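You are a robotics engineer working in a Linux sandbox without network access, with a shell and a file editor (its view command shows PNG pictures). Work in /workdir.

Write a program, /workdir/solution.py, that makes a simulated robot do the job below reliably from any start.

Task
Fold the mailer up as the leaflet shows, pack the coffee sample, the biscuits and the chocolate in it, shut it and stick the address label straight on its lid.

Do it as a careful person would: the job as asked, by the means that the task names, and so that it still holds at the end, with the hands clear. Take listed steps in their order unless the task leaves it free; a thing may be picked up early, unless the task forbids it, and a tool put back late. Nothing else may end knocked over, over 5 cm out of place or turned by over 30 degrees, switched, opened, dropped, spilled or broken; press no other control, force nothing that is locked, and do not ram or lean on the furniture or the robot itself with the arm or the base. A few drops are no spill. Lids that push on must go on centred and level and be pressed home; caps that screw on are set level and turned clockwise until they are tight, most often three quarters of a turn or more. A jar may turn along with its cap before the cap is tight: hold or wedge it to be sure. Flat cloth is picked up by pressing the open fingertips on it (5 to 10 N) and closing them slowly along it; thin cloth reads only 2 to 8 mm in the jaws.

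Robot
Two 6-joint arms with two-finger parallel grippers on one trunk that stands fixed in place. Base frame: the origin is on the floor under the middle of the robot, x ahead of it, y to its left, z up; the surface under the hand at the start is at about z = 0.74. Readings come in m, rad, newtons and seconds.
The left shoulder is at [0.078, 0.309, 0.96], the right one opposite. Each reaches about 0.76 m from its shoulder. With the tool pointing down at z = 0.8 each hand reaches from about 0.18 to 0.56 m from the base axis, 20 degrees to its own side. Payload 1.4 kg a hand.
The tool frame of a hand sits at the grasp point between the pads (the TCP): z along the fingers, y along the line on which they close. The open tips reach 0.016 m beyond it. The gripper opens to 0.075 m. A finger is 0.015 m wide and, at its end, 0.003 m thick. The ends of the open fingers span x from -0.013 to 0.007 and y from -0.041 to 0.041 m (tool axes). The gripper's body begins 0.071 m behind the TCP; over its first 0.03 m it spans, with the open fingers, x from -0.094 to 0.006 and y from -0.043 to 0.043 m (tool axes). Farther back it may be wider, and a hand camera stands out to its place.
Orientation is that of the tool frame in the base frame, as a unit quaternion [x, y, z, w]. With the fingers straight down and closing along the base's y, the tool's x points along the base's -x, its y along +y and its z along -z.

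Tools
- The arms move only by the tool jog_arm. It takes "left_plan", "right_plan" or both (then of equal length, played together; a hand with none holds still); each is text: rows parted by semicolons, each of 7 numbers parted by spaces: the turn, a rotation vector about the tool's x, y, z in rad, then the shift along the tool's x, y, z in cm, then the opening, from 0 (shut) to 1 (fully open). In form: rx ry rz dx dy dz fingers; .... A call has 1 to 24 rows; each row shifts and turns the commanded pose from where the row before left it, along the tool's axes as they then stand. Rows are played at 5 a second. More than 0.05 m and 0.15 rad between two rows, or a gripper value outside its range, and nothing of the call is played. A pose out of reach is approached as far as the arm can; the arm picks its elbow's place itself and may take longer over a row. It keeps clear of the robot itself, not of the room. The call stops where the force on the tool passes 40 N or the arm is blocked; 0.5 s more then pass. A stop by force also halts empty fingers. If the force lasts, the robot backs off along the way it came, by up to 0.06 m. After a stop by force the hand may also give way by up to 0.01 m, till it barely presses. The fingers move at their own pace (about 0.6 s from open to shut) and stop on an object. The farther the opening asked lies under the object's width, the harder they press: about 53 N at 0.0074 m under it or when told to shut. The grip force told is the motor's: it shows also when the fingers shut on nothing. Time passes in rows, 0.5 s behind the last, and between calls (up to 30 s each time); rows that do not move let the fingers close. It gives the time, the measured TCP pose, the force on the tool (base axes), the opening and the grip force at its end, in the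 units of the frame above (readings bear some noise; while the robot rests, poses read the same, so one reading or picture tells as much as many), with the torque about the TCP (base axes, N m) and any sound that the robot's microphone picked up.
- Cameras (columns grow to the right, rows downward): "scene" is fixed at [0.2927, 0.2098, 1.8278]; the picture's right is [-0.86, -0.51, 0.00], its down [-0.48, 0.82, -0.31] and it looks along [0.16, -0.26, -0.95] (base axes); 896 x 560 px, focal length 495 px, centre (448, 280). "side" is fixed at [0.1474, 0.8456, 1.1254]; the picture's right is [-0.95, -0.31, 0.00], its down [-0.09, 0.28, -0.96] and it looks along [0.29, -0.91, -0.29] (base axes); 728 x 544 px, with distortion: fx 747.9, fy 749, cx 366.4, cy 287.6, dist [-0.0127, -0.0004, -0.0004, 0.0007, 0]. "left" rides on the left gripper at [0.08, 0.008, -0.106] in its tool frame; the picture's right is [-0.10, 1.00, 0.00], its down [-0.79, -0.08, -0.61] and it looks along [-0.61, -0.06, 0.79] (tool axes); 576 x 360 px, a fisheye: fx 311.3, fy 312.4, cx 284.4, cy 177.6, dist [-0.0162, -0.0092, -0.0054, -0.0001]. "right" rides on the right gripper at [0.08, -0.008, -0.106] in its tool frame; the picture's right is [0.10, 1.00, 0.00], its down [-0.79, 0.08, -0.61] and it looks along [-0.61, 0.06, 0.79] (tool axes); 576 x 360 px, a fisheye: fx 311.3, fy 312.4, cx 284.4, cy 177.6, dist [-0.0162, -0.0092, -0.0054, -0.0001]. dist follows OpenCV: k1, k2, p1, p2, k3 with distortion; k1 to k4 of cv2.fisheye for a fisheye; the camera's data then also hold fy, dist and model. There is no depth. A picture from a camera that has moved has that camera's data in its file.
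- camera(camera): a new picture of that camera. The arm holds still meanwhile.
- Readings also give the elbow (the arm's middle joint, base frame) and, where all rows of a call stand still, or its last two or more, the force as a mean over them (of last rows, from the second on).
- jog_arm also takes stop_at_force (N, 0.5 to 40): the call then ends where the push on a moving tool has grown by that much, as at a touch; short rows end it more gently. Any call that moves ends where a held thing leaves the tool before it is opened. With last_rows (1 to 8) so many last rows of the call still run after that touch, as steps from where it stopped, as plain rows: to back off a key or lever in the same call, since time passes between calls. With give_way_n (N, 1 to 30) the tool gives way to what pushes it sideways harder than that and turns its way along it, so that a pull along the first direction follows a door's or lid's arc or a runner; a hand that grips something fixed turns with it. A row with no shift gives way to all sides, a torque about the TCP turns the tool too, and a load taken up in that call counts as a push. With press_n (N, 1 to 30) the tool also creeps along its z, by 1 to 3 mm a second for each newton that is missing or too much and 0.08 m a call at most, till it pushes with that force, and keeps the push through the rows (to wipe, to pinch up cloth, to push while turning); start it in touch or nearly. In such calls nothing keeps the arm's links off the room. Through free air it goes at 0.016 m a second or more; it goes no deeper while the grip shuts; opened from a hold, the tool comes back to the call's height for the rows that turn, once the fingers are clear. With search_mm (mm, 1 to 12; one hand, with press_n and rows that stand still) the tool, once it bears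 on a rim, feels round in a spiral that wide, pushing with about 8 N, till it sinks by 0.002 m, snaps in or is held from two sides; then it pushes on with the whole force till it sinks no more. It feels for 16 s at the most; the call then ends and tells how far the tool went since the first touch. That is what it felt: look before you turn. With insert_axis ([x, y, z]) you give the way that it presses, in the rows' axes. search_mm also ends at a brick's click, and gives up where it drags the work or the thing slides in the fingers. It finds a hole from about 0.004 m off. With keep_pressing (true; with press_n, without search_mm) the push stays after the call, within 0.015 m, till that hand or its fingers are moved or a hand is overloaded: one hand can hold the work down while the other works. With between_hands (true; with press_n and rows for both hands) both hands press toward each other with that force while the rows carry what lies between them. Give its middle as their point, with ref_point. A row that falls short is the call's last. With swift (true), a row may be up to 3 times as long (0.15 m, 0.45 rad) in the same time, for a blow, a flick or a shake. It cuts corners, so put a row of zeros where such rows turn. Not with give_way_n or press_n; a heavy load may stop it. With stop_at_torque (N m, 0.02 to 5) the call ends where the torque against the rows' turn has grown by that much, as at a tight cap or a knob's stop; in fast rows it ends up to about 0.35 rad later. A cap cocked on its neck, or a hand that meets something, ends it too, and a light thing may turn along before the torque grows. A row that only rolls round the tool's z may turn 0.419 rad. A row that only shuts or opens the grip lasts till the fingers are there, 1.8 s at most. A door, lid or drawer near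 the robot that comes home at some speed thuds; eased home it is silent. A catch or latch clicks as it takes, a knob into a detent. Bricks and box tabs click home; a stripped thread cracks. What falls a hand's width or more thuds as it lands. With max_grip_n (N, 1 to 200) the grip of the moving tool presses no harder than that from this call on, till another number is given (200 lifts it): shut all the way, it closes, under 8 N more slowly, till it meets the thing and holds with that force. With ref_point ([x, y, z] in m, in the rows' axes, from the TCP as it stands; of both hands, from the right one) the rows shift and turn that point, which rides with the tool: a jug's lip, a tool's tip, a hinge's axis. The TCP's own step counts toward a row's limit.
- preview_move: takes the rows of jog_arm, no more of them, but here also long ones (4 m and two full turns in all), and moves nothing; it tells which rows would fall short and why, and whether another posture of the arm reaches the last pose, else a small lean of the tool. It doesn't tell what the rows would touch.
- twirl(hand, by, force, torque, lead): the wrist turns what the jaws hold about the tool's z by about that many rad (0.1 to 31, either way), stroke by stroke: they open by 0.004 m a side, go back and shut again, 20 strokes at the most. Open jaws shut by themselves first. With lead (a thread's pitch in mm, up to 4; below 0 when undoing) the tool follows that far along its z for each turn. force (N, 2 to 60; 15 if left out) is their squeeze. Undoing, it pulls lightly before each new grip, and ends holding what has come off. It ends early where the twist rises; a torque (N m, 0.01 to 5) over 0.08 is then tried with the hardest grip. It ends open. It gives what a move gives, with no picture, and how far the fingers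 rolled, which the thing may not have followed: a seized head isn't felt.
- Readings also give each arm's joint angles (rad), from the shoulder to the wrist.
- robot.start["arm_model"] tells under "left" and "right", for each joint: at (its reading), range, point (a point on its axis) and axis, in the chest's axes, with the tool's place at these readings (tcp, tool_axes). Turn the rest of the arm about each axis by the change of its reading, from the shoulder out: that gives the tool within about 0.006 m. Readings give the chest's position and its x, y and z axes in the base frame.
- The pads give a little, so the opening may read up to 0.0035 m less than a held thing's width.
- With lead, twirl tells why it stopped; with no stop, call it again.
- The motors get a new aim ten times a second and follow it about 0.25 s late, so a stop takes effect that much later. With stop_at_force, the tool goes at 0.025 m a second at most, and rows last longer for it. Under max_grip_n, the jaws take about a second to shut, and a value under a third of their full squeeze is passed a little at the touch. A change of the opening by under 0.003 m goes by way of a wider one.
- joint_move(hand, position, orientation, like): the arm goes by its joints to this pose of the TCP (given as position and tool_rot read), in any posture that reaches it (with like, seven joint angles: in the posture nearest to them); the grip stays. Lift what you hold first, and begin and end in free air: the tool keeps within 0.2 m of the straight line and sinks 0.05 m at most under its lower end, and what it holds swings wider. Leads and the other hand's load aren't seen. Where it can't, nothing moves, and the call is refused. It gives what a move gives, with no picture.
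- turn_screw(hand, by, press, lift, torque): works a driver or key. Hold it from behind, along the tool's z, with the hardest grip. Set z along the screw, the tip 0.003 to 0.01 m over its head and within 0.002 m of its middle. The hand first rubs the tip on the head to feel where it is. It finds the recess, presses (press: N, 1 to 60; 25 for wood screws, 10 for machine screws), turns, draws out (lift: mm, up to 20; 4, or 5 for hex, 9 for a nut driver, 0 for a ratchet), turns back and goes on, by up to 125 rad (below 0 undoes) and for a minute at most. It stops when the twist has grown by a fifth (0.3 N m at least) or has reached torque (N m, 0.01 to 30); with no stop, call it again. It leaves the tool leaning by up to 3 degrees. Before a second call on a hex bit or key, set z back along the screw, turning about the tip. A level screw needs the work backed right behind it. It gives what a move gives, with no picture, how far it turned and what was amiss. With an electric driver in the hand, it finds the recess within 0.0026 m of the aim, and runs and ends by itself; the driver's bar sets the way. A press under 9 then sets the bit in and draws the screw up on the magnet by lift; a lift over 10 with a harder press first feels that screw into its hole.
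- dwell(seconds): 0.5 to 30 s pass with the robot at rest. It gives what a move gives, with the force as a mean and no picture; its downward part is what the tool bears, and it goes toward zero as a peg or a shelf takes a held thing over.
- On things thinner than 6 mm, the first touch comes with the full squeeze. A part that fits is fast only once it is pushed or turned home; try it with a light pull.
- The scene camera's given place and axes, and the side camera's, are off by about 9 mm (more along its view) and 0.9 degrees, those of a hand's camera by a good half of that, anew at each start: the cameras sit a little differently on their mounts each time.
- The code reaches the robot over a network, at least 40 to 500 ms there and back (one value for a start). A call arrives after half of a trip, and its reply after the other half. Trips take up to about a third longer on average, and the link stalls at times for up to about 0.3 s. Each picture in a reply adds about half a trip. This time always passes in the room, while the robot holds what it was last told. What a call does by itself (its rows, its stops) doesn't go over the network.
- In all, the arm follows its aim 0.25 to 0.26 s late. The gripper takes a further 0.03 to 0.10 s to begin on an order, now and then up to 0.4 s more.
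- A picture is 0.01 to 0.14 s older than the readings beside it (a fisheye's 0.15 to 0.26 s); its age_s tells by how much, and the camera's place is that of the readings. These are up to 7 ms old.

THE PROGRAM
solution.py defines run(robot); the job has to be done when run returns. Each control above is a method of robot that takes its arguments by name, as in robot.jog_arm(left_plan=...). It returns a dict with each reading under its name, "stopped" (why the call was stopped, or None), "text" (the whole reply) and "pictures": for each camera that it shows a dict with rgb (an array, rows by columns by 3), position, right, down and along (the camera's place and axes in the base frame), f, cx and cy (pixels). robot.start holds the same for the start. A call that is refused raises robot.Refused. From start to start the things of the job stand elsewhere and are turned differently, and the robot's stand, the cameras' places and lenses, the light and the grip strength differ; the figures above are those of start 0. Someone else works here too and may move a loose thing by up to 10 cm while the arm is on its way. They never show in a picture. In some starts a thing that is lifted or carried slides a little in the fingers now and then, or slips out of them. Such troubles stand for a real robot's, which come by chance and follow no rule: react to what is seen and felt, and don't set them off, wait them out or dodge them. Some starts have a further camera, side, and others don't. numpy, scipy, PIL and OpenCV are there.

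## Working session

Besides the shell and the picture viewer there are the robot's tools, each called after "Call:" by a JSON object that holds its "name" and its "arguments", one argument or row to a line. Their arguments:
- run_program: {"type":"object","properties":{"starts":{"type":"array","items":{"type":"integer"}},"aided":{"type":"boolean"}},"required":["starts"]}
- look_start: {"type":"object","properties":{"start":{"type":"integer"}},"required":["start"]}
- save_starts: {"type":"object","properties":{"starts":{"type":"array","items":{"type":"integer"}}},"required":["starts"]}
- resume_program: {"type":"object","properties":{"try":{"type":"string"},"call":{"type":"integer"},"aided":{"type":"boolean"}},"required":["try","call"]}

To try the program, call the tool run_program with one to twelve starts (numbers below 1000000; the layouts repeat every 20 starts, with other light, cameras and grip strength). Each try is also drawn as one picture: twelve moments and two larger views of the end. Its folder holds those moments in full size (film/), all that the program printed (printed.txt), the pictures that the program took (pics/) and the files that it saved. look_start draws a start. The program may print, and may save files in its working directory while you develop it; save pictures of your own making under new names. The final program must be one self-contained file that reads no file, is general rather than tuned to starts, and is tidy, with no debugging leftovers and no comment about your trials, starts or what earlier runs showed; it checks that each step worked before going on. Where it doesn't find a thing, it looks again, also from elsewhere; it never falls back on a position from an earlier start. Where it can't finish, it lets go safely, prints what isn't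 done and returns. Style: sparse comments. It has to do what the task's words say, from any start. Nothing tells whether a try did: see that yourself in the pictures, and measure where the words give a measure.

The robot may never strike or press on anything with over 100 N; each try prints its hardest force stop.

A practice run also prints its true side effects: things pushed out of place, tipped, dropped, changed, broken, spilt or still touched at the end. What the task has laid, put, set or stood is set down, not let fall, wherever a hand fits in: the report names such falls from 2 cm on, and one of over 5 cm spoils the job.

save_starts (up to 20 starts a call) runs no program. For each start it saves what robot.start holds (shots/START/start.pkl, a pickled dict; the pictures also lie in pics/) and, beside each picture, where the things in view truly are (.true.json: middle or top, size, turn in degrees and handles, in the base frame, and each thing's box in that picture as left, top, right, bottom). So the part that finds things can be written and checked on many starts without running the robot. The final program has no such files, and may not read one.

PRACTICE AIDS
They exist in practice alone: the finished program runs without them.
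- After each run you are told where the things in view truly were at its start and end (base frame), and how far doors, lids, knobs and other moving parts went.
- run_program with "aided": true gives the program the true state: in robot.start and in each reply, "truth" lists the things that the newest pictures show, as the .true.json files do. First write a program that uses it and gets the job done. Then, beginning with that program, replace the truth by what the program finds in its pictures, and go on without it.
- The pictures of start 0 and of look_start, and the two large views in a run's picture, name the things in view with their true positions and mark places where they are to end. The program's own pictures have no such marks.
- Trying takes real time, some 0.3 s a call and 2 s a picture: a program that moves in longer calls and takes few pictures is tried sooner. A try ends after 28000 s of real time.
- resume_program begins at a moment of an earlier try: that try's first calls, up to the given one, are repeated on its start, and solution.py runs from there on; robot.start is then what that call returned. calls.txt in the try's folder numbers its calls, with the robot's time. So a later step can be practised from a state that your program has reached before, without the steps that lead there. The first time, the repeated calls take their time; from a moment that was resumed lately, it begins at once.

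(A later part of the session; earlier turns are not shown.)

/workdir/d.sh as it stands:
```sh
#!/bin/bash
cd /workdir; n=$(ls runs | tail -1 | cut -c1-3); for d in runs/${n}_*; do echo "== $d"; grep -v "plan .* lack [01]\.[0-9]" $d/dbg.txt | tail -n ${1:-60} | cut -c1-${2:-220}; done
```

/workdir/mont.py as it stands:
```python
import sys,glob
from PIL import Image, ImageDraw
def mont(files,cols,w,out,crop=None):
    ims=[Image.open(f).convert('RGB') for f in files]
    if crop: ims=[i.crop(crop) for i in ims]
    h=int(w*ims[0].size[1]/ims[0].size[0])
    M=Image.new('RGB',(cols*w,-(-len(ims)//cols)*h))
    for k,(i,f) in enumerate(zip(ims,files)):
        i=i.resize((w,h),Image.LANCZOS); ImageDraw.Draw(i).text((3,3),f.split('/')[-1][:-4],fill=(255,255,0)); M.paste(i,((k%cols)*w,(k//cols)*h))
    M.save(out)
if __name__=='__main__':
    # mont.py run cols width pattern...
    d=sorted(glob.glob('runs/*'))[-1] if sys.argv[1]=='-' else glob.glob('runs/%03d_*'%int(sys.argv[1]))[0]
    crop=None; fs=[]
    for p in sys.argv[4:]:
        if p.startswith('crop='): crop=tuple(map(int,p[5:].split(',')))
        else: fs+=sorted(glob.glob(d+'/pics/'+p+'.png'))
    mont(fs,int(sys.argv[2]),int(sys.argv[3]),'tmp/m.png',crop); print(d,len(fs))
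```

Call:
{"name": "resume_program", "arguments": {
  "try": "044_start17",
  "call": 313,
  "aided": true
}}

```text
start 17: the program ran to its end; ended at 613 s after 53 calls; force stops 0; side effects: none; picture: runs/047_start17/film.png
truly, at the start (base frame, m): mailer middle [0.341, -0.033, 0.741], turned -101.0 degrees; coffee sample middle [0.593, 0.288, 0.756], turned 88.0 degrees; mailer inside top [0.345, -0.034, 0.743], turned -101.0 degrees; biscuits middle [0.499, 0.302, 0.756], turned 79.0 degrees; chocolate middle [0.407, 0.305, 0.756], turned 87.0 degrees; address label middle [0.436, -0.362, 0.815], turned -101.0 degrees; mailer right outer wall middle [0.317, -0.16, 0.741], turned to -0.0 degrees (shut 90.0, open 0.0); mailer right wall top middle [0.309, -0.198, 0.741], turned to 0.0 degrees (shut 90.0, open 0.0); mailer right front ear middle [0.228, -0.13, 0.741], turned to -0.0 degrees (shut 90.0, open 0.0); mailer right back ear middle [0.41, -0.165, 0.741], turned to 0.0 degrees (shut 90.0, open 0.0); mailer front wall middle [0.249, -0.015, 0.741], turned to 0.0 degrees (shut 90.0, open 0.0); mailer back wall middle [0.434, -0.051, 0.741], turned to -0.0 degrees (shut 90.0, open 0.0); mailer right inner wall middle [0.302, -0.235, 0.741], turned to 0.0 degrees (shut 90.0, open 0.0); mailer right lid wing middle [0.504, -0.176, 0.741], turned to 0.0 degrees (shut 90.0, open 0.0); mailer left outer wall middle [0.366, 0.093, 0.741], turned to -0.0 degrees (shut 90.0, open 0.0); mailer lid middle [0.525, -0.069, 0.741], turned to -0.0 degrees (shut 90.0, open 0.0)
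truly, at the end (base frame, m): mailer middle [0.357, -0.027, 0.741], turned -85.0 degrees; coffee sample middle [0.593, 0.288, 0.756], turned 88.0 degrees; mailer inside top [0.361, -0.026, 0.743], turned -85.0 degrees; biscuits middle [0.499, 0.302, 0.756], turned 79.0 degrees; chocolate middle [0.407, 0.305, 0.756], turned 87.0 degrees; address label middle [0.436, -0.362, 0.815], turned -101.0 degrees; label feeder middle [0.476, -0.37, 0.777], turned -101.0 degrees; mailer right inner wall middle [0.375, -0.232, 0.742], turned to -0.2 degrees (shut 90.0, open 0.0); mailer right wall top middle [0.372, -0.194, 0.742], turned to -0.1 degrees (shut 90.0, open 0.0); mailer left inner wall middle [0.339, 0.179, 0.742], turned to -0.0 degrees (shut 90.0, open 0.0); gift goods board middle [0.499, 0.298, 0.744], turned 84.0 degrees; mailer right front ear middle [0.323, -0.138, 0.778], turned to 47.4 degrees (shut 90.0, open 0.0); green t-shirt middle [0.503, 0.583, 0.784]; mailer right outer wall middle [0.368, -0.155, 0.742], turned to 0.1 degrees (shut 90.0, open 0.0); mailer left wall top middle [0.343, 0.141, 0.742], turned to 0.0 degrees (shut 90.0, open 0.0); mailer right back ear middle [0.435, -0.109, 0.783], turned to 91.7 degrees (shut 90.0, open 0.0)
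truly, parts that move: mailer right outer wall turns from 90 (shut) to 0 (open) degrees: -0 at the start, -3.8 to 0.3 on the way, 0.1 at the end; mailer right wall top turns from 90 (shut) to 0 (open) degrees: 0 at the start, -4.6 to 0.1 on the way, -0.1 at the end; mailer right front ear turns from 90 (shut) to 0 (open) degrees: -0 at the start, -0 to 82.8 on the way, 47.4 at the end; mailer right back ear turns from 90 (shut) to 0 (open) degrees: 0 at the start, 0 to 91.8 on the way, 91.7 at the end; mailer front wall turns from 90 (shut) to 0 (open) degrees: 0 at the start, 0 to 86.5 on the way, 83.5 at the end; mailer back wall turns from 90 (shut) to 0 (open) degrees: -0 at the start, -0 to 86.4 on the way, 37.6 at the end; mailer right inner wall turns from 90 (shut) to 0 (open) degrees: 0 at the start, -4.4 to 0.3 on the way, -0.2 at the end; mailer right lid wing turns from 90 (shut) to 0 (open) degrees: 0 at the start, 0 to 0.2 on the way, 0.2 at the end
```

```bash
cd /workdir; ./d.sh 60 190; python3 mont.py - 4 450 '*right'
```

```text
== runs/047_start17
[327] 0 [None, None, None, None] [0.363, -0.025, 0.741] -84.0 t0 r tip [   0.6 -136.9  107.4] miss [4.7 4.4 4.5] F [-0.9 -1.8 -3.1] w 50.0
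[329] 1 [None, None, None, None] [0.363, -0.025, 0.741] -84.0 t0 r tip [ -1.1 -99.9 121.3] miss [3.  6.9 3. ] F [-2.  -2.2 -2. ] w 45.0
[331] 2 [None, None, None, None] [0.363, -0.025, 0.741] -84.0 t0 r tip [ -2.  -73.7 124. ] miss [2.1 8.6 2.7] F [-2.2 -3.4 -1.5] w 45.0
[333] 3 [None, None, None, 84.7] [0.363, -0.025, 0.741] -84.0 t0 r tip [ -2.7 -45.9 119.4] miss [1.3 6.6 0.4] F [-3.6 -3.1 -0.6] w 45.0
[335] 4 [None, None, None, 84.7] [0.363, -0.025, 0.741] -84.0 t0 r tip [ -4.4 -35.7 110.2] miss [-0.4  2.1 -1.2] F [2.3 2.4 0.6] w 45.0
[337] 5 [None, None, None, 84.7] [0.363, -0.025, 0.741] -84.0 t0 r tip [ -6.6 -30.2  93.1] miss [-2.5 -1.6 -3.9] F [ 5.9  2.2 -0.7] w 45.0
[339] 6 [None, None, None, 84.8] [0.363, -0.025, 0.741] -84.0 t0 r tip [ -9.4 -32.2  73.1] miss [-5.3 -6.2 -7. ] F [ 1.3 -0.7  1.6] w 45.0
[341] 7 [0.3, None, None, 84.8] [0.363, -0.025, 0.741] -84.0 t0 r tip [ -7.1 -48.8  67.2] miss [-3.  -3.9 -4.2] F [-1.5 -2.8  0.7] w 0.0
[343] 8 [0.3, None, None, 84.8] [0.363, -0.025, 0.741] -85.0 t0 r tip [ -7.2 -74.   66.9] miss [-3.1 -1.2 -4.1] F [-2.2 -1.5  1.6] w 61.4
[345] 9 [0.3, None, None, 84.8] [0.363, -0.025, 0.741] -85.0 t0 r tip [ -6.6 -77.   54.8] miss [-2.5 -4.6 -2.4] F [0.7 2.3 2.9] w 57.0
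[347] 10 [0.3, None, None, 84.8] [0.363, -0.025, 0.741] -85.0 t0 r tip [ -6.3 -82.1  38.7] miss [-2.2 -7.1 -1.6] F [0.1 0.9 2. ] w 50.4
[349] 11 [0.3, -0.3, None, 84.8] [0.362, -0.026, 0.741] -85.0 t0 r tip [ -5.4 -88.1  28.8] miss [-1.3 -7.9 -1.2] F [0.6 1.7 3. ] w 38.2
[351] 12 [0.3, -0.3, None, None] [0.362, -0.026, 0.741] -85.0 t0 r tip [ -5.2 -96.9  23.5] miss [ -1.1 -10.1  -2.3] F [0.7 1.7 2.1] w 25.2
[353] 13 [0.3, -0.3, None, None] [0.362, -0.026, 0.741] -85.0 t0 r tip [  -3.4 -100.5   24.3] miss [ 0.7 -9.3 -1.2] F [ 4.4  3.8 -2.4] w 14.1
[354] squeezed r tip [  -3.4 -100.8   25. ] miss [ 0.7 -9.6 -0.6] F [ 3.   2.3 -1. ] w 0.0
[357] rolled [0.362, -0.026, 0.741] 5.000 0 back=86 Lbackear=86 Lfrontear=83 Rbackear=92 Rfrontear=31
[366] end [0.357, -0.027, 0.741] 5.000 0 Rbackear=92 Rfrontear=47
[366] CHECKPOINT right
runs/047_start17 16
```

```bash
cd /workdir; ls; wc -l src/*.py; cat src/core.py src/model.py
```

```text
__pycache__
b.sh
d.sh
dev.py
fake.py
mont.py
pics
runs
shots
solution.py
src
start0
tmp
   34 src/bot0.py
  146 src/calib.py
  175 src/core.py
  103 src/devh.py
  260 src/fold.py
  176 src/model.py
  189 src/rig.py
  189 src/space.py
   22 src/x0.py
   19 src/x1.py
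   12 src/x2.py
   27 src/x3.py
   28 src/x4.py
 1380 total
from dataclasses import dataclass, replace

import numpy as np
import cv2
from scipy.sparse.csgraph import dijkstra
from scipy.spatial.distance import cdist
from scipy.spatial.transform import Rotation as Rot

HANDS = ("left", "right")
UP = np.array([0.0, 0.0, 1.0])
DOWN = np.diag([-1.0, 1.0, -1.0])


def vec(*a):
    return np.array(a, float)


def unit(v):
    return np.asarray(v, float) / np.linalg.norm(v)


def dot(a, b):
    return (a * b).sum(-1)


def rot(axis, deg):
    return Rot.from_rotvec(unit(axis) * np.radians(deg)).as_matrix()


def rz(deg):
    return rot(UP, deg)


def pose(p, R=np.eye(3)):
    T = np.zeros((*np.broadcast_shapes(np.shape(p)[:-1], R.shape[:-2]), 4, 4))
    T[..., :3, :3], T[..., :3, 3], T[..., 3, 3] = R, p, 1
    return T


def inv(T):
    return pose(-T[:3, :3].T @ T[:3, 3], T[:3, :3].T)


def apply(T, p):
    return np.asarray(p, float) @ T[:3, :3].T + T[:3, 3]


def rotvec(R):
    return Rot.from_matrix(R).as_rotvec()


def twist(x):
    return pose(x[:3], Rot.from_rotvec(x[3:6]).as_matrix())


def blend(A, B, s):
    w = rotvec(A[:3, :3].T @ B[:3, :3])
    return pose(A[:3, 3] + s * (B[:3, 3] - A[:3, 3]), A[:3, :3] @ Rot.from_rotvec(s * w).as_matrix())


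def gap(A, B):
    return np.linalg.norm(A[:3, 3] - B[:3, 3]), np.linalg.norm(rotvec(A[:3, :3].T @ B[:3, :3]))


def wrap(deg, period=360.0):
    return (deg + period / 2) % period - period / 2


class Chain:
    """Kinematics of one arm; the dummy third joint is left out."""

    def __init__(self, model, chest):
        keep = [0, 1, 3, 4, 5, 6]
        self.q0 = np.array(model["at"])[keep]
        self.lo, self.hi = np.array(model["range"])[keep].T
        self.point = np.array(model["point"])[keep] + chest
        self.axis = np.array([unit(model["axis"][k]) for k in keep])
        self.T0 = pose(np.array(model["tcp"]) + chest, Rot.from_matrix(np.array(model["tool_axes"]).T).as_matrix())

    def frames(self, q):
        Rs = Rot.from_rotvec(self.axis * (q - self.q0)[:, None]).as_matrix()
        T, points, axes = np.eye(4), [], []
        for R, p, a in zip(Rs, self.point, self.axis):
            points.append(T[:3, :3] @ p + T[:3, 3])
            axes.append(T[:3, :3] @ a)
            T = T @ pose(p - R @ p, R)
        return T @ self.T0, np.array(points), np.array(axes)

    def fk(self, q):
        q = np.asarray(q)
        T = self.T0
        for k in range(5, -1, -1):
            R = Rot.from_rotvec(np.outer(q[..., k] - self.q0[k], self.axis[k])).as_matrix()
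            T = pose(self.point[k] - R @ self.point[k], R) @ T
        return T.reshape(*q.shape[:-1], 4, 4)

    def solve(self, goal):
        """For tool poses: joint angles (elbow up), their margin to the limits, and points along the arm."""
        R = goal[..., :3, :3]
        x, z = R[..., 0], R[..., 2]
        root = vec(*self.point[0, :2], self.point[1, 2])
        w = goal[..., :3, 3] - R @ vec(0.044, 0, 0.1665) - root
        yaw = np.arctan2(w[..., 1], w[..., 0])
        out = np.stack([np.cos(yaw), np.sin(yaw), 0 * yaw], -1)
        across = np.cross(UP, out)
        pitch = np.arctan2(-z[..., 2], dot(z, out))
        link = out * np.cos(pitch)[..., None] - UP * np.sin(pitch)[..., None]
        fore_end = w - 0.074 * link
        r, h = dot(fore_end, out) - 0.02, fore_end[..., 2]
        upper, fore, span = 0.264, 0.2522, np.hypot(r, h)
        bend = np.arccos(np.clip((span ** 2 - upper ** 2 - fore ** 2) / (2 * upper * fore), -1, 1))
        q2 = np.arctan2(r, h) - np.arctan2(fore * np.sin(bend), upper + fore * np.cos(bend))
        q3 = bend + 0.24
        front = np.cross(across, link)
        roll = np.arctan2(dot(np.cross(front, x), z), dot(front, x))
        side = self.axis[0, 2]
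        swing = np.pi / 2 - side * np.arcsin(np.clip(dot(z, across), -1, 1))
        q = np.stack([side * yaw, q2, q3, pitch + np.pi / 2 - q2 - q3, swing, side * roll], -1)
        margin = np.minimum(np.minimum(q - self.lo, self.hi - q).min(-1), (upper + fore - 0.008 - span) * 10)
        elbow = out * (0.02 + upper * np.sin(q2))[..., None] + UP * (upper * np.cos(q2))[..., None]
        limb = [elbow + s * (fore_end - elbow) for s in np.linspace(0, 1, 6)]
        limb += [w, w - 0.06 * front, fore_end - 0.045 * front + 0.02 * link, 0.7 * elbow, 0.4 * elbow]
        return q, margin, root + np.stack(limb, -2)

    def ik(self, goal):
        return self.solve(goal)[:2]


class Camera:
    def __init__(self, pic):
        self.rgb = pic.get("rgb")
        R = np.array([pic["right"], pic["down"], pic["along"]], float).T
        self.T = pose(pic["position"], Rot.from_matrix(R).as_matrix())
        self.f = vec(pic["f"], pic.get("fy", pic["f"]))
        self.c = vec(pic["cx"], pic["cy"])
        self.model = pic.get("model")
        self.dist = np.array(pic.get("dist", np.zeros(5)), float)

    def pixels(self, local):
        x = local[..., :2]
        if self.model == "fisheye":
            r = np.linalg.norm(x, axis=-1) + 1e-12
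            t = np.arctan2(r, local[..., 2])
            k, t2 = self.dist, np.minimum(t * t, 2.0)
            x = x * (t * (1 + t2 * (k[0] + t2 * (k[1] + t2 * (k[2] + t2 * k[3])))) / r)[..., None]
        else:
            x = x / np.maximum(local[..., 2:], 1e-6)
            r2 = np.minimum((x * x).sum(-1, keepdims=True), 2.0)
            x = x * (1 + r2 * (self.dist[0] + r2 * self.dist[1]))
        return x * self.f + self.c

    def project(self, points, T=None):
        return self.pixels(apply(inv(self.T if T is None else T), points))

    def rays(self, px):
        x = (np.asarray(px, float) - self.c) / self.f
        r = np.linalg.norm(x, axis=-1, keepdims=True) + 1e-12
        t, k = r.copy(), self.dist
        for _ in range(8):
            t2 = t * t
            t = r / (1 + t2 * (k[0] + t2 * (k[1] + (t2 * (k[2] + t2 * k[3]) if self.model == "fisheye" else 0))))
        if self.model != "fisheye":
            t = np.arctan(t)
        return np.concatenate([x / r * np.sin(t), np.cos(t)], -1)

    def on_plane(self, px, z, T=None):
        T = self.T if T is None else T
        d = self.rays(px) @ T[:3, :3].T
        return T[:3, 3] + d * ((z - T[2, 3]) / d[..., 2])[..., None]

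    def top_view(self, frame, lo, hi, step, T=None):
        """The plane z = 0 of a frame, with rows along its x and columns along its y."""
        a, b = np.meshgrid(np.arange(lo[0], hi[0], step), np.arange(lo[1], hi[1], step), indexing="ij")
        px = self.project(apply(frame, np.stack([a, b, 0 * a], -1)), T).astype(np.float32)
        return cv2.remap(self.rgb, px[..., 0], px[..., 1], cv2.INTER_LINEAR)


# The mailer's frame: origin in the middle of its floor panel, x toward the lid, y to the left.
TABLE = 0.74
HALF = 0.0015
SIDES = {"left": 1, "right": -1}


def mirrored(half):
    return half + [(u, -v) for u, v in half[::-1]]


def build_panels():
    """name: (parent, point on the crease, direction away from the crease, outline), in mm on the flat blank."""
    P = {"floor": (None, (0, 0), (1, 0), mirrored([(-59, 93.2), (59, 93.2)]))}
    P["front"] = ("floor", (-59, 0), (-1, 0), mirrored([(-129, 90), (-59, 90)]))
    P["back"] = ("floor", (59, 0), (1, 0), mirrored([(59, 90), (130.2, 90)]))
    P["lid"] = ("back", (130.2, 0), (1, 0), mirrored([(130.2, 81.5), (243.5, 81.5)]))
    P["tuck"] = ("lid", (243.5, 0), (1, 0), mirrored([(243.5, 77), (288, 77), (297, 74.5), (303.5, 68), (306, 59)]))
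    for side, s in SIDES.items():
        def add(name, parent, v, outline):
            P[f"{side} {name}"] = (parent, (0, s * v), (0, s), [(a, s * b) for a, b in outline])
        ear = [(62.5, 90), (127, 90), (127, 119), (111, 144), (62.5, 144)]
        add("front ear", "front", 90, [(-a, b) for a, b in ear])
        add("back ear", "back", 90, ear)
        add("outer", "floor", 93.2, [(-59, 93.2), (59, 93.2), (59, 164.3), (-59, 164.3)])
        add("top", f"{side} outer", 164.3, [(-55.5, 164.3), (55.5, 164.3), (55.5, 171.3), (-55.5, 171.3)])
        add("inner", f"{side} top", 171.3, [(-55.5, 171.3), (55.5, 171.3), (52, 239), (-52, 239)])
        add("wing", "lid", 81.5, [(132, 81.5), (238, 81.5), (215, 143), (183, 143), (166, 132), (151, 118), (139, 101)])
    panels = {}
    for name, (parent, at, away, outline) in P.items():
        pts = np.array(outline, float) / 1000
        if cv2.contourArea(pts.astype(np.float32), True) < 0:
            pts = pts[::-1]
        panels[name] = (parent, vec(*at, 0) / 1000, np.cross(vec(*away, 0), UP), pts)
    return panels


PANELS = build_panels()
NAMES = list(PANELS)


def fold(angles):
    """Pose of each panel in the mailer's frame for the given crease angles in degrees."""
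    out = {}
    for name, (parent, at, axis, _) in PANELS.items():
        T = out[parent] if parent else np.eye(4)
        if angles.get(name):
            R = cv2.Rodrigues(axis * np.radians(angles[name]))[0]
            T = T @ pose(at - R @ at, R)
        out[name] = T
    return np.array(list(out.values()))


def outline_samples(spacing=0.004):
    index, points, normals = [], [], []
    for k, (_, _, _, pts) in enumerate(PANELS.values()):
        for a, b in zip(pts, np.roll(pts, -1, 0)):
            n = max(1, int(np.linalg.norm(b - a) / spacing))
            for s in (np.arange(n) + 0.5) / n:
                p = a + s * (b - a)
                notch = p[0] < -0.12 and abs(p[1]) < 0.014
                tab = abs(p[1]) > 0.235 and 0.016 < abs(p[0]) < 0.046
                if not (notch or tab):
                    index.append(k), points.append((*p, 0)), normals.append(unit((b[1] - a[1], a[0] - b[0], 0)))
    return np.array(index), np.array(points), np.array(normals)


RIM_PANEL, RIM, RIM_OUT = outline_samples()


def cast(placed, origin, rays):
    """Distance to, and index of, the first panel that each ray meets (-1 for none)."""
    depth, first = np.full(len(rays), np.inf), np.full(len(rays), -1)
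    for k, (T, (_, _, _, pts)) in enumerate(zip(placed, PANELS.values())):
        o, d = apply(inv(T), origin), rays @ T[:3, :3]
        edge = np.roll(pts, -1, 0) - pts
        out = np.c_[edge[:, 1], -edge[:, 0]]
        for z in (-HALF, 0, HALF):
            t = (z - o[2]) / np.where(np.abs(d[:, 2]) < 1e-9, 1e-9, d[:, 2])
            hit = (t > 0) & (t < depth) & ((o[:2] + t[:, None] * d[:, :2]) @ out.T <= (pts * out).sum(1)).all(1)
            depth[hit], first[hit] = t[hit], k
    return depth, first


def sample(image, px):
    shape = px.shape[:-1]
    px = px.astype(np.float32).reshape(shape[0], -1, 2)
    out = cv2.remap(image, px[..., 0], px[..., 1], cv2.INTER_LINEAR, borderMode=cv2.BORDER_CONSTANT, borderValue=np.nan)
    return out.reshape(shape)


class View(Camera):
    """A picture prepared for finding card: its brownness, and where the dark robot hides things."""

    def __init__(self, pic):
        super().__init__(pic)
        f = cv2.GaussianBlur(self.rgb.astype(np.float32), (0, 0), 0.7) + 4
        self.brown = np.log(f[..., 0] / f[..., 2])
        self.light = np.log(f.mean(2))
        dark = (f.max(2) < 0.36 * np.percentile(f.max(2), 85)).astype(np.uint8)
        dark = cv2.dilate(cv2.morphologyEx(dark, cv2.MORPH_OPEN, np.ones((4, 4), np.uint8)), np.ones((7, 7), np.uint8))
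        self.dark = dark > 0
        self.clean = np.where(self.dark, np.nan, self.brown).astype(np.float32)

    def silhouette(self, T, placed, reach, use=None):
        """Outline points with card on one side and none on the other, and where the picture shows them."""
        M = placed[RIM_PANEL]
        P = np.einsum("nij,nj->ni", M[:, :3, :3], RIM) + M[:, :3, 3]
        along = np.einsum("nij,nj->ni", M[:, :3, :3], np.cross(UP, RIM_OUT))
        out = np.einsum("nij,nj->ni", M[:, :3, :3], RIM_OUT)
        px = self.project(P, T)
        t = self.project(P + 0.001 * along, T) - px
        n = np.c_[t[:, 1], -t[:, 0]] / (np.linalg.norm(t, axis=1, keepdims=True) + 1e-9)
        n *= np.sign(((self.project(P + 0.001 * out, T) - px) * n).sum(1) + 1e-12)[:, None]
        lift = HALF * np.sign(((self.project(P + 0.001 * M[:, :3, 2], T) - px) * n).sum(1))
        local = RIM + lift[:, None] * UP
        px = self.project(P + lift[:, None] * M[:, :3, 2], T)
        h, w = self.brown.shape
        ok = (px > 3).all(1) & (px < (w - 4, h - 4)).all(1) & (apply(inv(T), P)[:, 2] > 0.01)
        if use is not None:
            ok &= np.isin(RIM_PANEL, [NAMES.index(name) for name in use])
        k = np.flatnonzero(ok)
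        for d in (1.5, 4, min(reach, 12)):
            k = k[cast(placed, T[:3, 3], self.rays(px[k] + d * n[k]) @ T[:3, :3].T)[1] < 0]
        if not len(k):
            return k, local[k], n[k], px[k], np.zeros(0)
        s = np.arange(-reach - 4, reach + 4.1, 0.5)
        prof = sample(self.clean, px[k, None] + s[None, :, None] * n[k, None])
        c = np.nan_to_num(prof).cumsum(1)
        bad = np.isnan(prof).cumsum(1)
        wide = (2 * c[:, 7:-8] - c[:, :-15] - c[:, 14:-1]) / 7
        step = np.where(bad[:, 14:-1] > bad[:, :-15], -1, wide)
        at = s[7:-8] + 0.25
        best = np.argmax(np.minimum(step, 0.3) * (1 - 0.3 * (at / (reach + 1)) ** 2), 1)
        rows = np.arange(len(k))
        near = np.clip(best[:, None] + np.arange(-3, 4), 0, len(at) - 1)
        peak = np.maximum(step[rows[:, None], near] - 0.7 * step[rows, best][:, None], 0) + 1e-9
        shift = (peak * at[near]).sum(1) / peak.sum(1)
        strength = np.where(np.isnan(prof[:, len(s) // 2]), np.nan, step[rows, best])
        return k, local[k], n[k], px[k] + shift[:, None] * n[k], strength


def fit_outline(views, state, x, sigma, reaches, use=None):
    """Fits x, where state(x) gives the cameras' poses in the mailer's frame and the crease angles.

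    Returns x, its information matrix and the share of the visible outline that agrees."""
    prior, x, sigma = np.array(x, float), np.array(x, float), np.array(sigma, float)
    for reach in reaches:
        cams, angles = state(x)
        placed = fold(angles)
        found, seen = [], 0
        for view, T in zip(views, cams):
            k, local, n, target, strength = view.silhouette(T, placed, reach, use)
            good = np.nan_to_num(strength) > 0.08
            seen += np.isfinite(strength).sum()
            found.append((RIM_PANEL[k[good]], local[good], n[good], target[good]))

        def residuals(x):
            cams, angles = state(x)
            placed, r = fold(angles), []
            for view, T, (panel, local, n, target) in zip(views, cams, found):
                P = np.einsum("nij,nj->ni", placed[panel, :3, :3], local) + placed[panel, :3, 3]
                r.append(((view.project(P, T) - target) * n).sum(1))
            return np.concatenate(r)

        r0, x0 = residuals(x), x.copy()
        J = np.array([(residuals(x + d) - r0) * 100 for d in np.diag(sigma) / 100]).T
        z = np.zeros(len(x))
        for scale in np.geomspace(reach, max(0.6, reach / 6), 6):
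            w = 0.3 / (1 + ((r0 + J @ z) / scale) ** 2) ** 2 / max(1, reach / 6) ** 2
            H = (J * w[:, None]).T @ J
            z = -np.linalg.solve(H + np.eye(len(x)), J.T @ (w * r0) + (x0 - prior) / sigma)
        x = x0 + z * sigma
    agree = int((np.abs(residuals(x)) < 1.5).sum())
    return x, H / np.outer(sigma, sigma), agree, seen
```

```bash
cd /workdir; cat src/rig.py src/space.py
```

```text
class Failed(Exception):
    pass


TIP = vec(0, 0, 0.016)
OPEN = 0.075
FRICTION = np.radians([0.3, 0.72, 0.58, 0.46, 0.4, 0.47])
STIFFNESS = vec(75, 75, 75, 12, 12, 10)
FLEX = np.radians([0, 0.06, 0.04, 0.45, 0.5, 0])
# Calibration of an arm: joint offsets, shift and tilt of its base, shift and turn of its camera, wrist flex.
CAL_SIGMA = np.r_[[0.012, 0.02, 0.02, 0.04, 0.04, 0.06], [0.01] * 3, [0.008] * 3, [0.004] * 3, [0.007] * 3, [0.003] * 2]


def tool(web, lean=0.0, toward=None):
    """Fingers down with their webs at one heading, then leant to point toward another (degrees)."""
    toward = web if toward is None else toward
    return rot(rz(toward)[:, 1], -lean) @ rz(web) @ DOWN


def at_tip(p, R, tip=TIP):
    return pose(np.asarray(p, float) - R @ tip, R)


@dataclass
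class Step:
    """A true pose of the tool, the force to exert there, the opening, and the speed of the way to it."""
    pose: np.ndarray
    push: tuple = (0, 0, 0)
    width: float = None
    speed: float = None


class Arm:
    def __init__(self, name, start):
        self.name, self.side = name, SIDES[name]
        self.chain = Chain(start["arm_model"][name], np.array(start["chest position"]))
        self.cal, self.holding = np.zeros(len(CAL_SIGMA)), None
        self.take(start)
        self.grip = min(1.0, self.width / OPEN)
        self.rebase()

    def take(self, reply):
        self.read = pose(reply[self.name + "_position"], Rot.from_quat(reply[self.name + "_tool_rot"]).as_matrix())
        self.q = self.chain.ik(self.read)[0]
        self.width = reply[self.name + "_grip_width"]
        self.force = np.array(reply[self.name + "_force"])

    def rebase(self):
        self.sent, self.aim, self.lead, self.push = self.read.copy(), self.read.copy(), np.zeros(6), np.zeros(3)

    def error(self, q, cal=None):
        """The motion that takes the tool from where it is read to where it is."""
        cal = self.cal if cal is None else cal
        T, pts, axes = self.chain.frames(q)
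        masses = np.array([(pts[1] + pts[2]) / 2, (pts[2] + pts[3]) / 2, pts[3], apply(T, (-0.04, 0, -0.11))])
        lever = masses[None] - pts[:, None]
        torque = 9.81 * (lever[..., 0] * axes[:, None, 1] - lever[..., 1] * axes[:, None, 0])
        load = (torque * vec(1.4, 1.0, 0.5, 1.0) * (np.arange(6)[:, None] <= vec(1, 2, 3, 5))).sum(1)
        flex = FLEX + np.r_[0, 0, 0, cal[18:20], 0]
        base = pose(pts[0]) @ twist(cal[6:12]) @ pose(-pts[0])
        return base @ self.chain.fk(q + cal[:6] + flex * load) @ inv(T)

    def true(self, read):
        return self.error(self.chain.ik(read)[0]) @ read

    def as_read(self, goal):
        read = goal
        for _ in range(4):
            read = inv(self.error(self.chain.ik(read)[0])) @ goal
        return read

    @property
    def pose(self):
        return self.true(self.read)

    @property
    def goal(self):
        return self.true(self.aim)

    @property
    def tip(self):
        return apply(self.pose, TIP)

    def room(self, goal):
        return self.chain.ik(self.as_read(goal))[1]

    def row(self, aim, lead, grip):
        """The command for a pose as read, with the joints led on by their friction and by the push."""
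        q = self.chain.ik(aim)[0]
        T, points, axes = self.chain.frames(q)
        load = np.cross(axes, apply(T, TIP) - points) @ self.push / STIFFNESS
        self.aim, self.lead, self.grip = aim, lead, grip
        return self.chain.fk(q + lead + load) @ inv(T) @ aim, grip


class Rig:
    def __init__(self, robot):
        self.robot = robot
        self.arms = {name: Arm(name, robot.start) for name in HANDS}
        self.left, self.right = self.arms["left"], self.arms["right"]
        self.scene_cal = np.zeros(6)
        self.heard = ""

    def other(self, arm):
        return self.left if arm is self.right else self.right

    def play(self, commands, **options):
        rows = {a: [] for a in commands}
        for together in zip(*commands.values()):
            gaps = np.array([gap(a.sent, T) for a, (T, _) in zip(commands, together)])
            for parts in range(int((gaps / (0.048, 0.145)).max()) + 1, 0, -1):
                for a, (T, grip) in zip(commands, together):
                    last, a.sent = a.sent, blend(a.sent, T, 1 / parts)
                    step = inv(last) @ a.sent
                    rows[a].append(" ".join("%.5f" % x for x in [*rotvec(step[:3, :3]), *step[:3, 3] * 100, grip]))
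        for k in range(0, len(next(iter(rows.values()))), 24):
            reply = self.robot.jog_arm(**{a.name + "_plan": ";".join(r[k:k + 24]) for a, r in rows.items()}, **options)
            self.heard += reply["text"]
            for arm in self.arms.values():
                arm.take(reply)
            if reply["stopped"]:
                for arm in self.arms.values():
                    arm.rebase()
                return reply["stopped"]

    def move(self, paths, speed=0.16, spin=24.0, settle=False, **options):
        """Takes the arms together through their lists of steps or true poses."""
        paths = {a: [s if isinstance(s, Step) else Step(s) for s in (p if isinstance(p, list) else [p])] for a, p in paths.items()}
        marks = {a: [(a.aim, a.push, a.grip)] for a in paths}
        for k in range(max(map(len, paths.values()))):
            legs, n = {}, 1
            for a, path in paths.items():
                step, (aim, push, grip) = path[min(k, len(path) - 1)], marks[a][-1]
                goal = a.as_read(step.pose)
                legs[a] = aim, goal, push, np.array(step.push, float), grip if step.width is None else step.width / OPEN
                shift, turn = gap(aim, goal)
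                n = max(n, 5 * shift / (step.speed or speed), 5 * np.degrees(turn) / spin, np.abs(step.push - push).max() / 4)
            n = int(np.ceil(n - 0.1))
            for a, (aim, goal, push, force, grip) in legs.items():
                marks[a] += [(blend(aim, goal, s), push + s * (force - push), grip) for s in np.arange(1, n + 1) / n]
        joints = {a: a.chain.ik(np.array([m[0] for m in marks[a]])) for a in paths}
        for a, (_, room) in joints.items():
            if room[1:].min() < min(0.01, room[0] - 0.005):
                raise Failed(f"the {a.name} arm cannot reach {np.round(marks[a][-1][0][:3, 3], 3)}")
        rows = {a: [] for a in paths}
        for a, (q, _) in joints.items():
            for (aim, a.push, grip), change in zip(marks[a][1:], np.diff(q, axis=0)):
                rows[a].append(a.row(aim, np.clip(a.lead + 6 * change, -FRICTION, FRICTION), grip))
        stopped = self.play(rows, **options)
        if settle and not stopped:
            self.settle(*paths)
        return stopped

    def settle(self, *arms, within=0.0008):
        """Takes up what friction has left between the aim and the reading."""
        for _ in range(4):
            rows = {}
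            for a in arms:
                shift, turn = gap(a.aim, a.read)
                if shift > within or turn > 0.008:
                    miss = a.chain.ik(a.aim)[0] - a.q
                    pulling = miss * (a.lead + miss) > 0.5 * FRICTION * np.abs(miss)
                    lead = np.where(pulling, a.lead + miss, 0.8 * FRICTION * np.sign(miss))
                    lead = np.clip(np.where(np.abs(miss) > 0.0012, lead, a.lead), -3 * FRICTION, 3 * FRICTION)
                    rows[a] = [a.row(a.aim, lead, a.grip)]
            if not rows:
                return
            self.play(rows)

    def set_width(self, arm, width, **options):
        return self.play({arm: [arm.row(arm.aim, arm.lead, width / OPEN)]}, **options)

    def look(self, arm=None):
        """A picture from a hand or the scene camera, placed where the camera truly is."""
        name = arm.name if arm else "scene"
        view = View(self.robot.camera(camera=name)["pictures"][name])
        view.told, view.arm = view.T, arm
        if arm:
            view.q, view.tool, view.width = arm.q, arm.read, arm.width
        view.T = self.placed(view)
        return view

    def placed(self, view, cal=None):
        if view.arm is None:
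            return view.told @ twist(self.scene_cal if cal is None else cal)
        cal = view.arm.cal if cal is None else cal
        return view.arm.error(view.q, cal) @ view.told @ twist(cal[12:18])


LIMB_RADII = vec(50, 42, 40, 38, 36, 43, 41, 42, 33, 42, 42) / 1000
REACH = vec(0.45, 0.45, 0.35, 0.27, 0.2, 0.1)
FINGER = np.array([(5, 14, 1.8), (-3, 14, 1.8), (4.5, 6, 2.7), (-9, 6, 2.5), (3.5, -3, 3.6), (-16, -2, 3), (-6, -4, 3.4),
                   (2.5, -12, 4.6), (-23, -10, 3.6), (-10, -15, 4.6), (1.5, -22, 5.8), (-31, -18, 4.2), (-15, -27, 6),
                   (0, -34, 7.2), (-39, -27, 5), (-25, -40, 7.5), (-1.5, -47, 8.7), (-48, -35, 5.5), (-58, -43, 6),
                   (-3, -61, 10), (-23, -60, 10), (-44, -57, 10), (-70, -52, 7), (-85, -60, 9)]) / 1000
BODY = np.array([(x, y, -84, 13) for x in (-14, -44, -74) for y in (-31, 0, 31)]
                + [(-44, 0, -110, 30), (-44, 0, -138, 30), (-80, 0, -105, 14), (0, 0, -123, 7), (16, 0, -123, 7),
                   (32, 0, -123, 7), (48, 0, -123, 7), (64, 0, -123, 7), (87, 0, -116, 19)]) / 1000


def hand_balls(width, side):
    """The hand as balls (x, y, z, radius) in its tool frame; those nearest the fingertips come first."""
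    fingers = [(x, s * (width / 2 + r), z, r) for x, z, r in FINGER for s in (1, -1)]
    body = BODY.copy()
    body[-1, 1] = side * 0.008
    return np.r_[fingers, body]


def arm_balls(arm, tools, width):
    """Joint angles, their margin, and the balls of hand and arm, for tool poses as they are read."""
    q, margin, limb = arm.chain.solve(tools)
    hand = hand_balls(width, arm.side)
    centres = np.einsum("...ij,kj->...ki", tools[..., :3, :3], hand[:, :3]) + tools[..., None, :3, 3]
    return q, margin, np.concatenate([centres, limb], -2), np.r_[hand[:, 3], LIMB_RADII]


def rectangle(a, b):
    return np.array([(-a, -b), (a, -b), (a, b), (-a, b)]) / 2


def block(name, frame, outline, half, margin):
    """A convex prism about the plane z = 0 of a frame: its side planes, its middle plane, half its height."""
    edge = np.roll(outline, -1, 0) - outline
    out = np.c_[edge[:, 1], -edge[:, 0]] / np.linalg.norm(edge, axis=1, keepdims=True)
    sides = np.c_[out, 0 * out[:, 0], -dot(out, outline)]
    planes = np.r_[np.resize(sides, (8, 4)), [(0, 0, 1, 0)]] @ inv(frame)
    return name, planes, half, margin


def card_blocks(frame, angles, margin=0.005):
    return [block(name, frame @ T, PANELS[name][3], HALF, margin) for name, T in zip(NAMES, fold(angles))]


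TABLE_BLOCK = block("table", pose((0.5, 0, TABLE - 0.1)), rectangle(2, 3), 0.1, 0.008)
BEAM_BLOCK = block("beam", pose((0, 0, 0.66)), rectangle(0.32, 3), 0.2, 0.012)


def block_gaps(blocks, points):
    planes, half = np.array([b[1] for b in blocks], np.float32), np.array([b[2] for b in blocks], np.float32)
    flat = points.reshape(-1, 3).astype(np.float32)
    d = (planes[..., :3].reshape(-1, 3) @ flat.T).reshape(len(blocks), 9, -1) + planes[..., 3:]
    side, up = d[:, :8].max(1), np.abs(d[:, 8]) - half[:, None]
    gaps = np.hypot(np.maximum(side, 0), np.maximum(up, 0)) + np.minimum(np.maximum(side, up), 0)
    return gaps.reshape(len(blocks), *points.shape[:-1])


class Clearance:
    """Tells by how much poses of one arm lack room, with the other arm at the given steps."""

    def __init__(self, arm, other, steps):
        self.arm = arm
        read, true, radii = [np.full((1, 3), 9.0)], [np.full((1, 3), 9.0)], [[0]]
        for step in steps:
            T = other.as_read(step.pose)
            _, _, centres, r = arm_balls(other, T, other.width if step.width is None else step.width)
            read.append(centres), true.append(apply(step.pose @ inv(T), centres)), radii.append(r)
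        self.others, self.other_radii = (np.concatenate(read), np.concatenate(true)), np.concatenate(radii)

    def lack(self, reads, error, width, blocks, tip=None, push=(0, 0, 0)):
        """Shortfall in m for each kind of obstacle; things may come close near the touching point, tip."""
        q, room, centres, radii = arm_balls(self.arm, reads, width)
        true = np.einsum("...ij,...kj->...ki", error[..., :3, :3], centres) + error[..., None, :3, 3]
        need = np.array([b[3] for b in blocks])[:, None] + 0 * radii
        if tip is not None:
            hand = hand_balls(width, self.arm.side)
            need[:, :len(hand)] = np.minimum(need[:, :len(hand)], 0.1 * np.linalg.norm(hand[:, :3] - tip, axis=1) - 0.004)
        rows = [*(need[:, None] + radii - block_gaps(blocks, true)).max(-1)]
        rows.append((BEAM_BLOCK[3] + radii - np.minimum(*block_gaps([BEAM_BLOCK], np.array([centres, true]))[0])).max(-1))
        near = 0 * rows[0] - 1
        for mine, theirs in zip((centres + vec(0.005, 0.005, 0) * push, true), self.others):
            d = cdist(mine.reshape(-1, 3), theirs) - self.other_radii
            near = np.maximum(near, (0.01 + radii - d.min(1).reshape(len(reads), -1)).max(-1))
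        return np.array(rows + [near, (0.07 - room) / 5]), q


@dataclass
class Touch:
    """Where a point of the hand is to be, with the hand's preferred turn and how far that may give (degrees)."""
    at: np.ndarray
    turn: np.ndarray
    blocks: list
    tip: np.ndarray
    width: float
    give: tuple
    push: tuple = (0, 0, 0)
    speed: float = None
    angles: dict = None


def fit_path(clearance, touches, supple=15.0):
    """Steps through the touches with the turns of the hand that have room and change least; and what room lacks."""
    arm = clearance.arm
    spans = np.max([t.give for t in touches], 0)
    grid = np.stack(np.meshgrid(*[np.linspace(-1, 1, 9 if s > 20 else 5) if s else [0] for s in spans]), -1).reshape(-1, 3)
    total, trail, last = 0, [], None
    for t in touches:
        tilt = grid * t.give
        R = Rot.from_euler("z", tilt[:, 2:], True).as_matrix() @ t.turn @ Rot.from_euler("xy", tilt[:, :2], True).as_matrix()
        poses = pose(t.at - R @ t.tip, R)
        error = arm.error(arm.chain.ik(at_tip(t.at, t.turn, t.tip))[0])
        lack, q = clearance.lack(inv(error) @ poses, error, t.width, t.blocks, t.tip, t.push)
        cost = (grid ** 2).sum(1) + (np.maximum(lack, 0) / 0.001).sum(0) + ((np.maximum(lack, 0) / 0.002) ** 2).sum(0)
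        cost += ((np.clip(lack + 0.012, 0, 0.012) / 0.012) ** 2).sum(0)
        back = None
        if last is not None:
            change = total[:, None] + cdist(last[0], tilt, "sqeuclidean") / supple ** 2 + 100 * (cdist(last[1], q, "chebyshev") > 1.6)
            back, total = change.argmin(0), change.min(0)
        total, last = total + cost, (tilt, q)
        trail.append((t, poses, lack, back, tilt))
    k, steps, worst = total.argmin(), [], (0, "")
    for t, poses, lack, back, tilt in trail[::-1]:
        steps.insert(0, Step(poses[k], t.push, t.width, t.speed))
        names = [b[0] for b in t.blocks] + ["beam", "other arm", "reach"]
        worst = max(worst, (lack[:, k].max(), names[lack[:, k].argmax()]))
        trace(t, tilt[k], lack[:, k], names)
        k = None if back is None else back[k]
    return steps, worst


def find_way(clearance, goal, width, blocks):
    """True poses along a free way of the arm to a goal, or None."""
    arm, rng = clearance.arm, np.random.default_rng(0)
    ends = np.array([arm.aim, arm.as_read(goal)])
    qs = arm.chain.ik(ends)[0]
    errors = np.array([arm.error(q) for q in qs])

    def lacking(q):
        reads = arm.chain.fk(q)
        far = cdist(q, qs)
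        share = far[:, 0] / (far.sum(1) + 1e-9)
        error = errors[0] + share[:, None, None] * (errors[1] - errors[0])
        return np.max([clearance.lack(reads, error, w, blocks)[0] for w in {width, arm.grip * OPEN}], 0), far

    allowed = np.maximum(lacking(qs)[0], 0) + 0.001

    def free(q):
        lack, far = lacking(q)
        return (lack <= (allowed[:, None] * np.clip(2 - far / 0.15, 0, 1)).max(-1)).all(0)

    def line(a, b):
        return np.linspace(a, b, 2 + int(np.abs((b - a) * REACH).sum() / 0.012))

    if free(line(*qs)).all():
        route = qs
    else:
        route = None
        for count in (120, 500):
            seeds = [blend(*ends, s) for s in rng.choice([0, 0, 0.25, 0.5, 0.75, 1, 1], count)]
            size = rng.random((count, 1)) ** 1.5
            shift = size * (rng.normal(size=(count, 3)) * 0.06 + vec(0, arm.side * 0.04, 0.12))
            turn = Rot.from_rotvec(size * rng.normal(size=(count, 3)) * 0.3).as_matrix()
            nodes = np.array([pose(T[:3, 3] + d, R @ T[:3, :3]) for T, d, R in zip(seeds, shift, turn)])
            nodes = np.clip(arm.chain.ik(nodes)[0], arm.chain.lo + 0.1, arm.chain.hi - 0.1)
            nodes = np.r_[qs, nodes[free(nodes)]]
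            length, checked = cdist(nodes * REACH, nodes * REACH) + 0.02, set()
            for _ in range(4 * count):
                total, before = dijkstra(length, indices=1, return_predecessors=True)
                if total[0] > 50:
                    break
                chain = [0]
                while chain[-1] != 1:
                    chain.append(before[chain[-1]])
                for i, j in zip(chain, chain[1:]):
                    if (i, j) not in checked and not free(line(nodes[i], nodes[j])).all():
                        length[i, j] = length[j, i] = 100
                        break
                    checked.add((i, j))
                else:
                    route = nodes[chain]
                    break
            if route is not None:
                break
        else:
            return None
    legs = [np.linspace(a, b, 2 + int(max(np.abs(b - a).max() / 0.14, np.linalg.norm((b - a) * REACH) / 0.04)))[1:] for a, b in zip(route, route[1:])]
    return [arm.true(T) for T in arm.chain.fk(np.concatenate(legs))[:-1]] + [goal]
```

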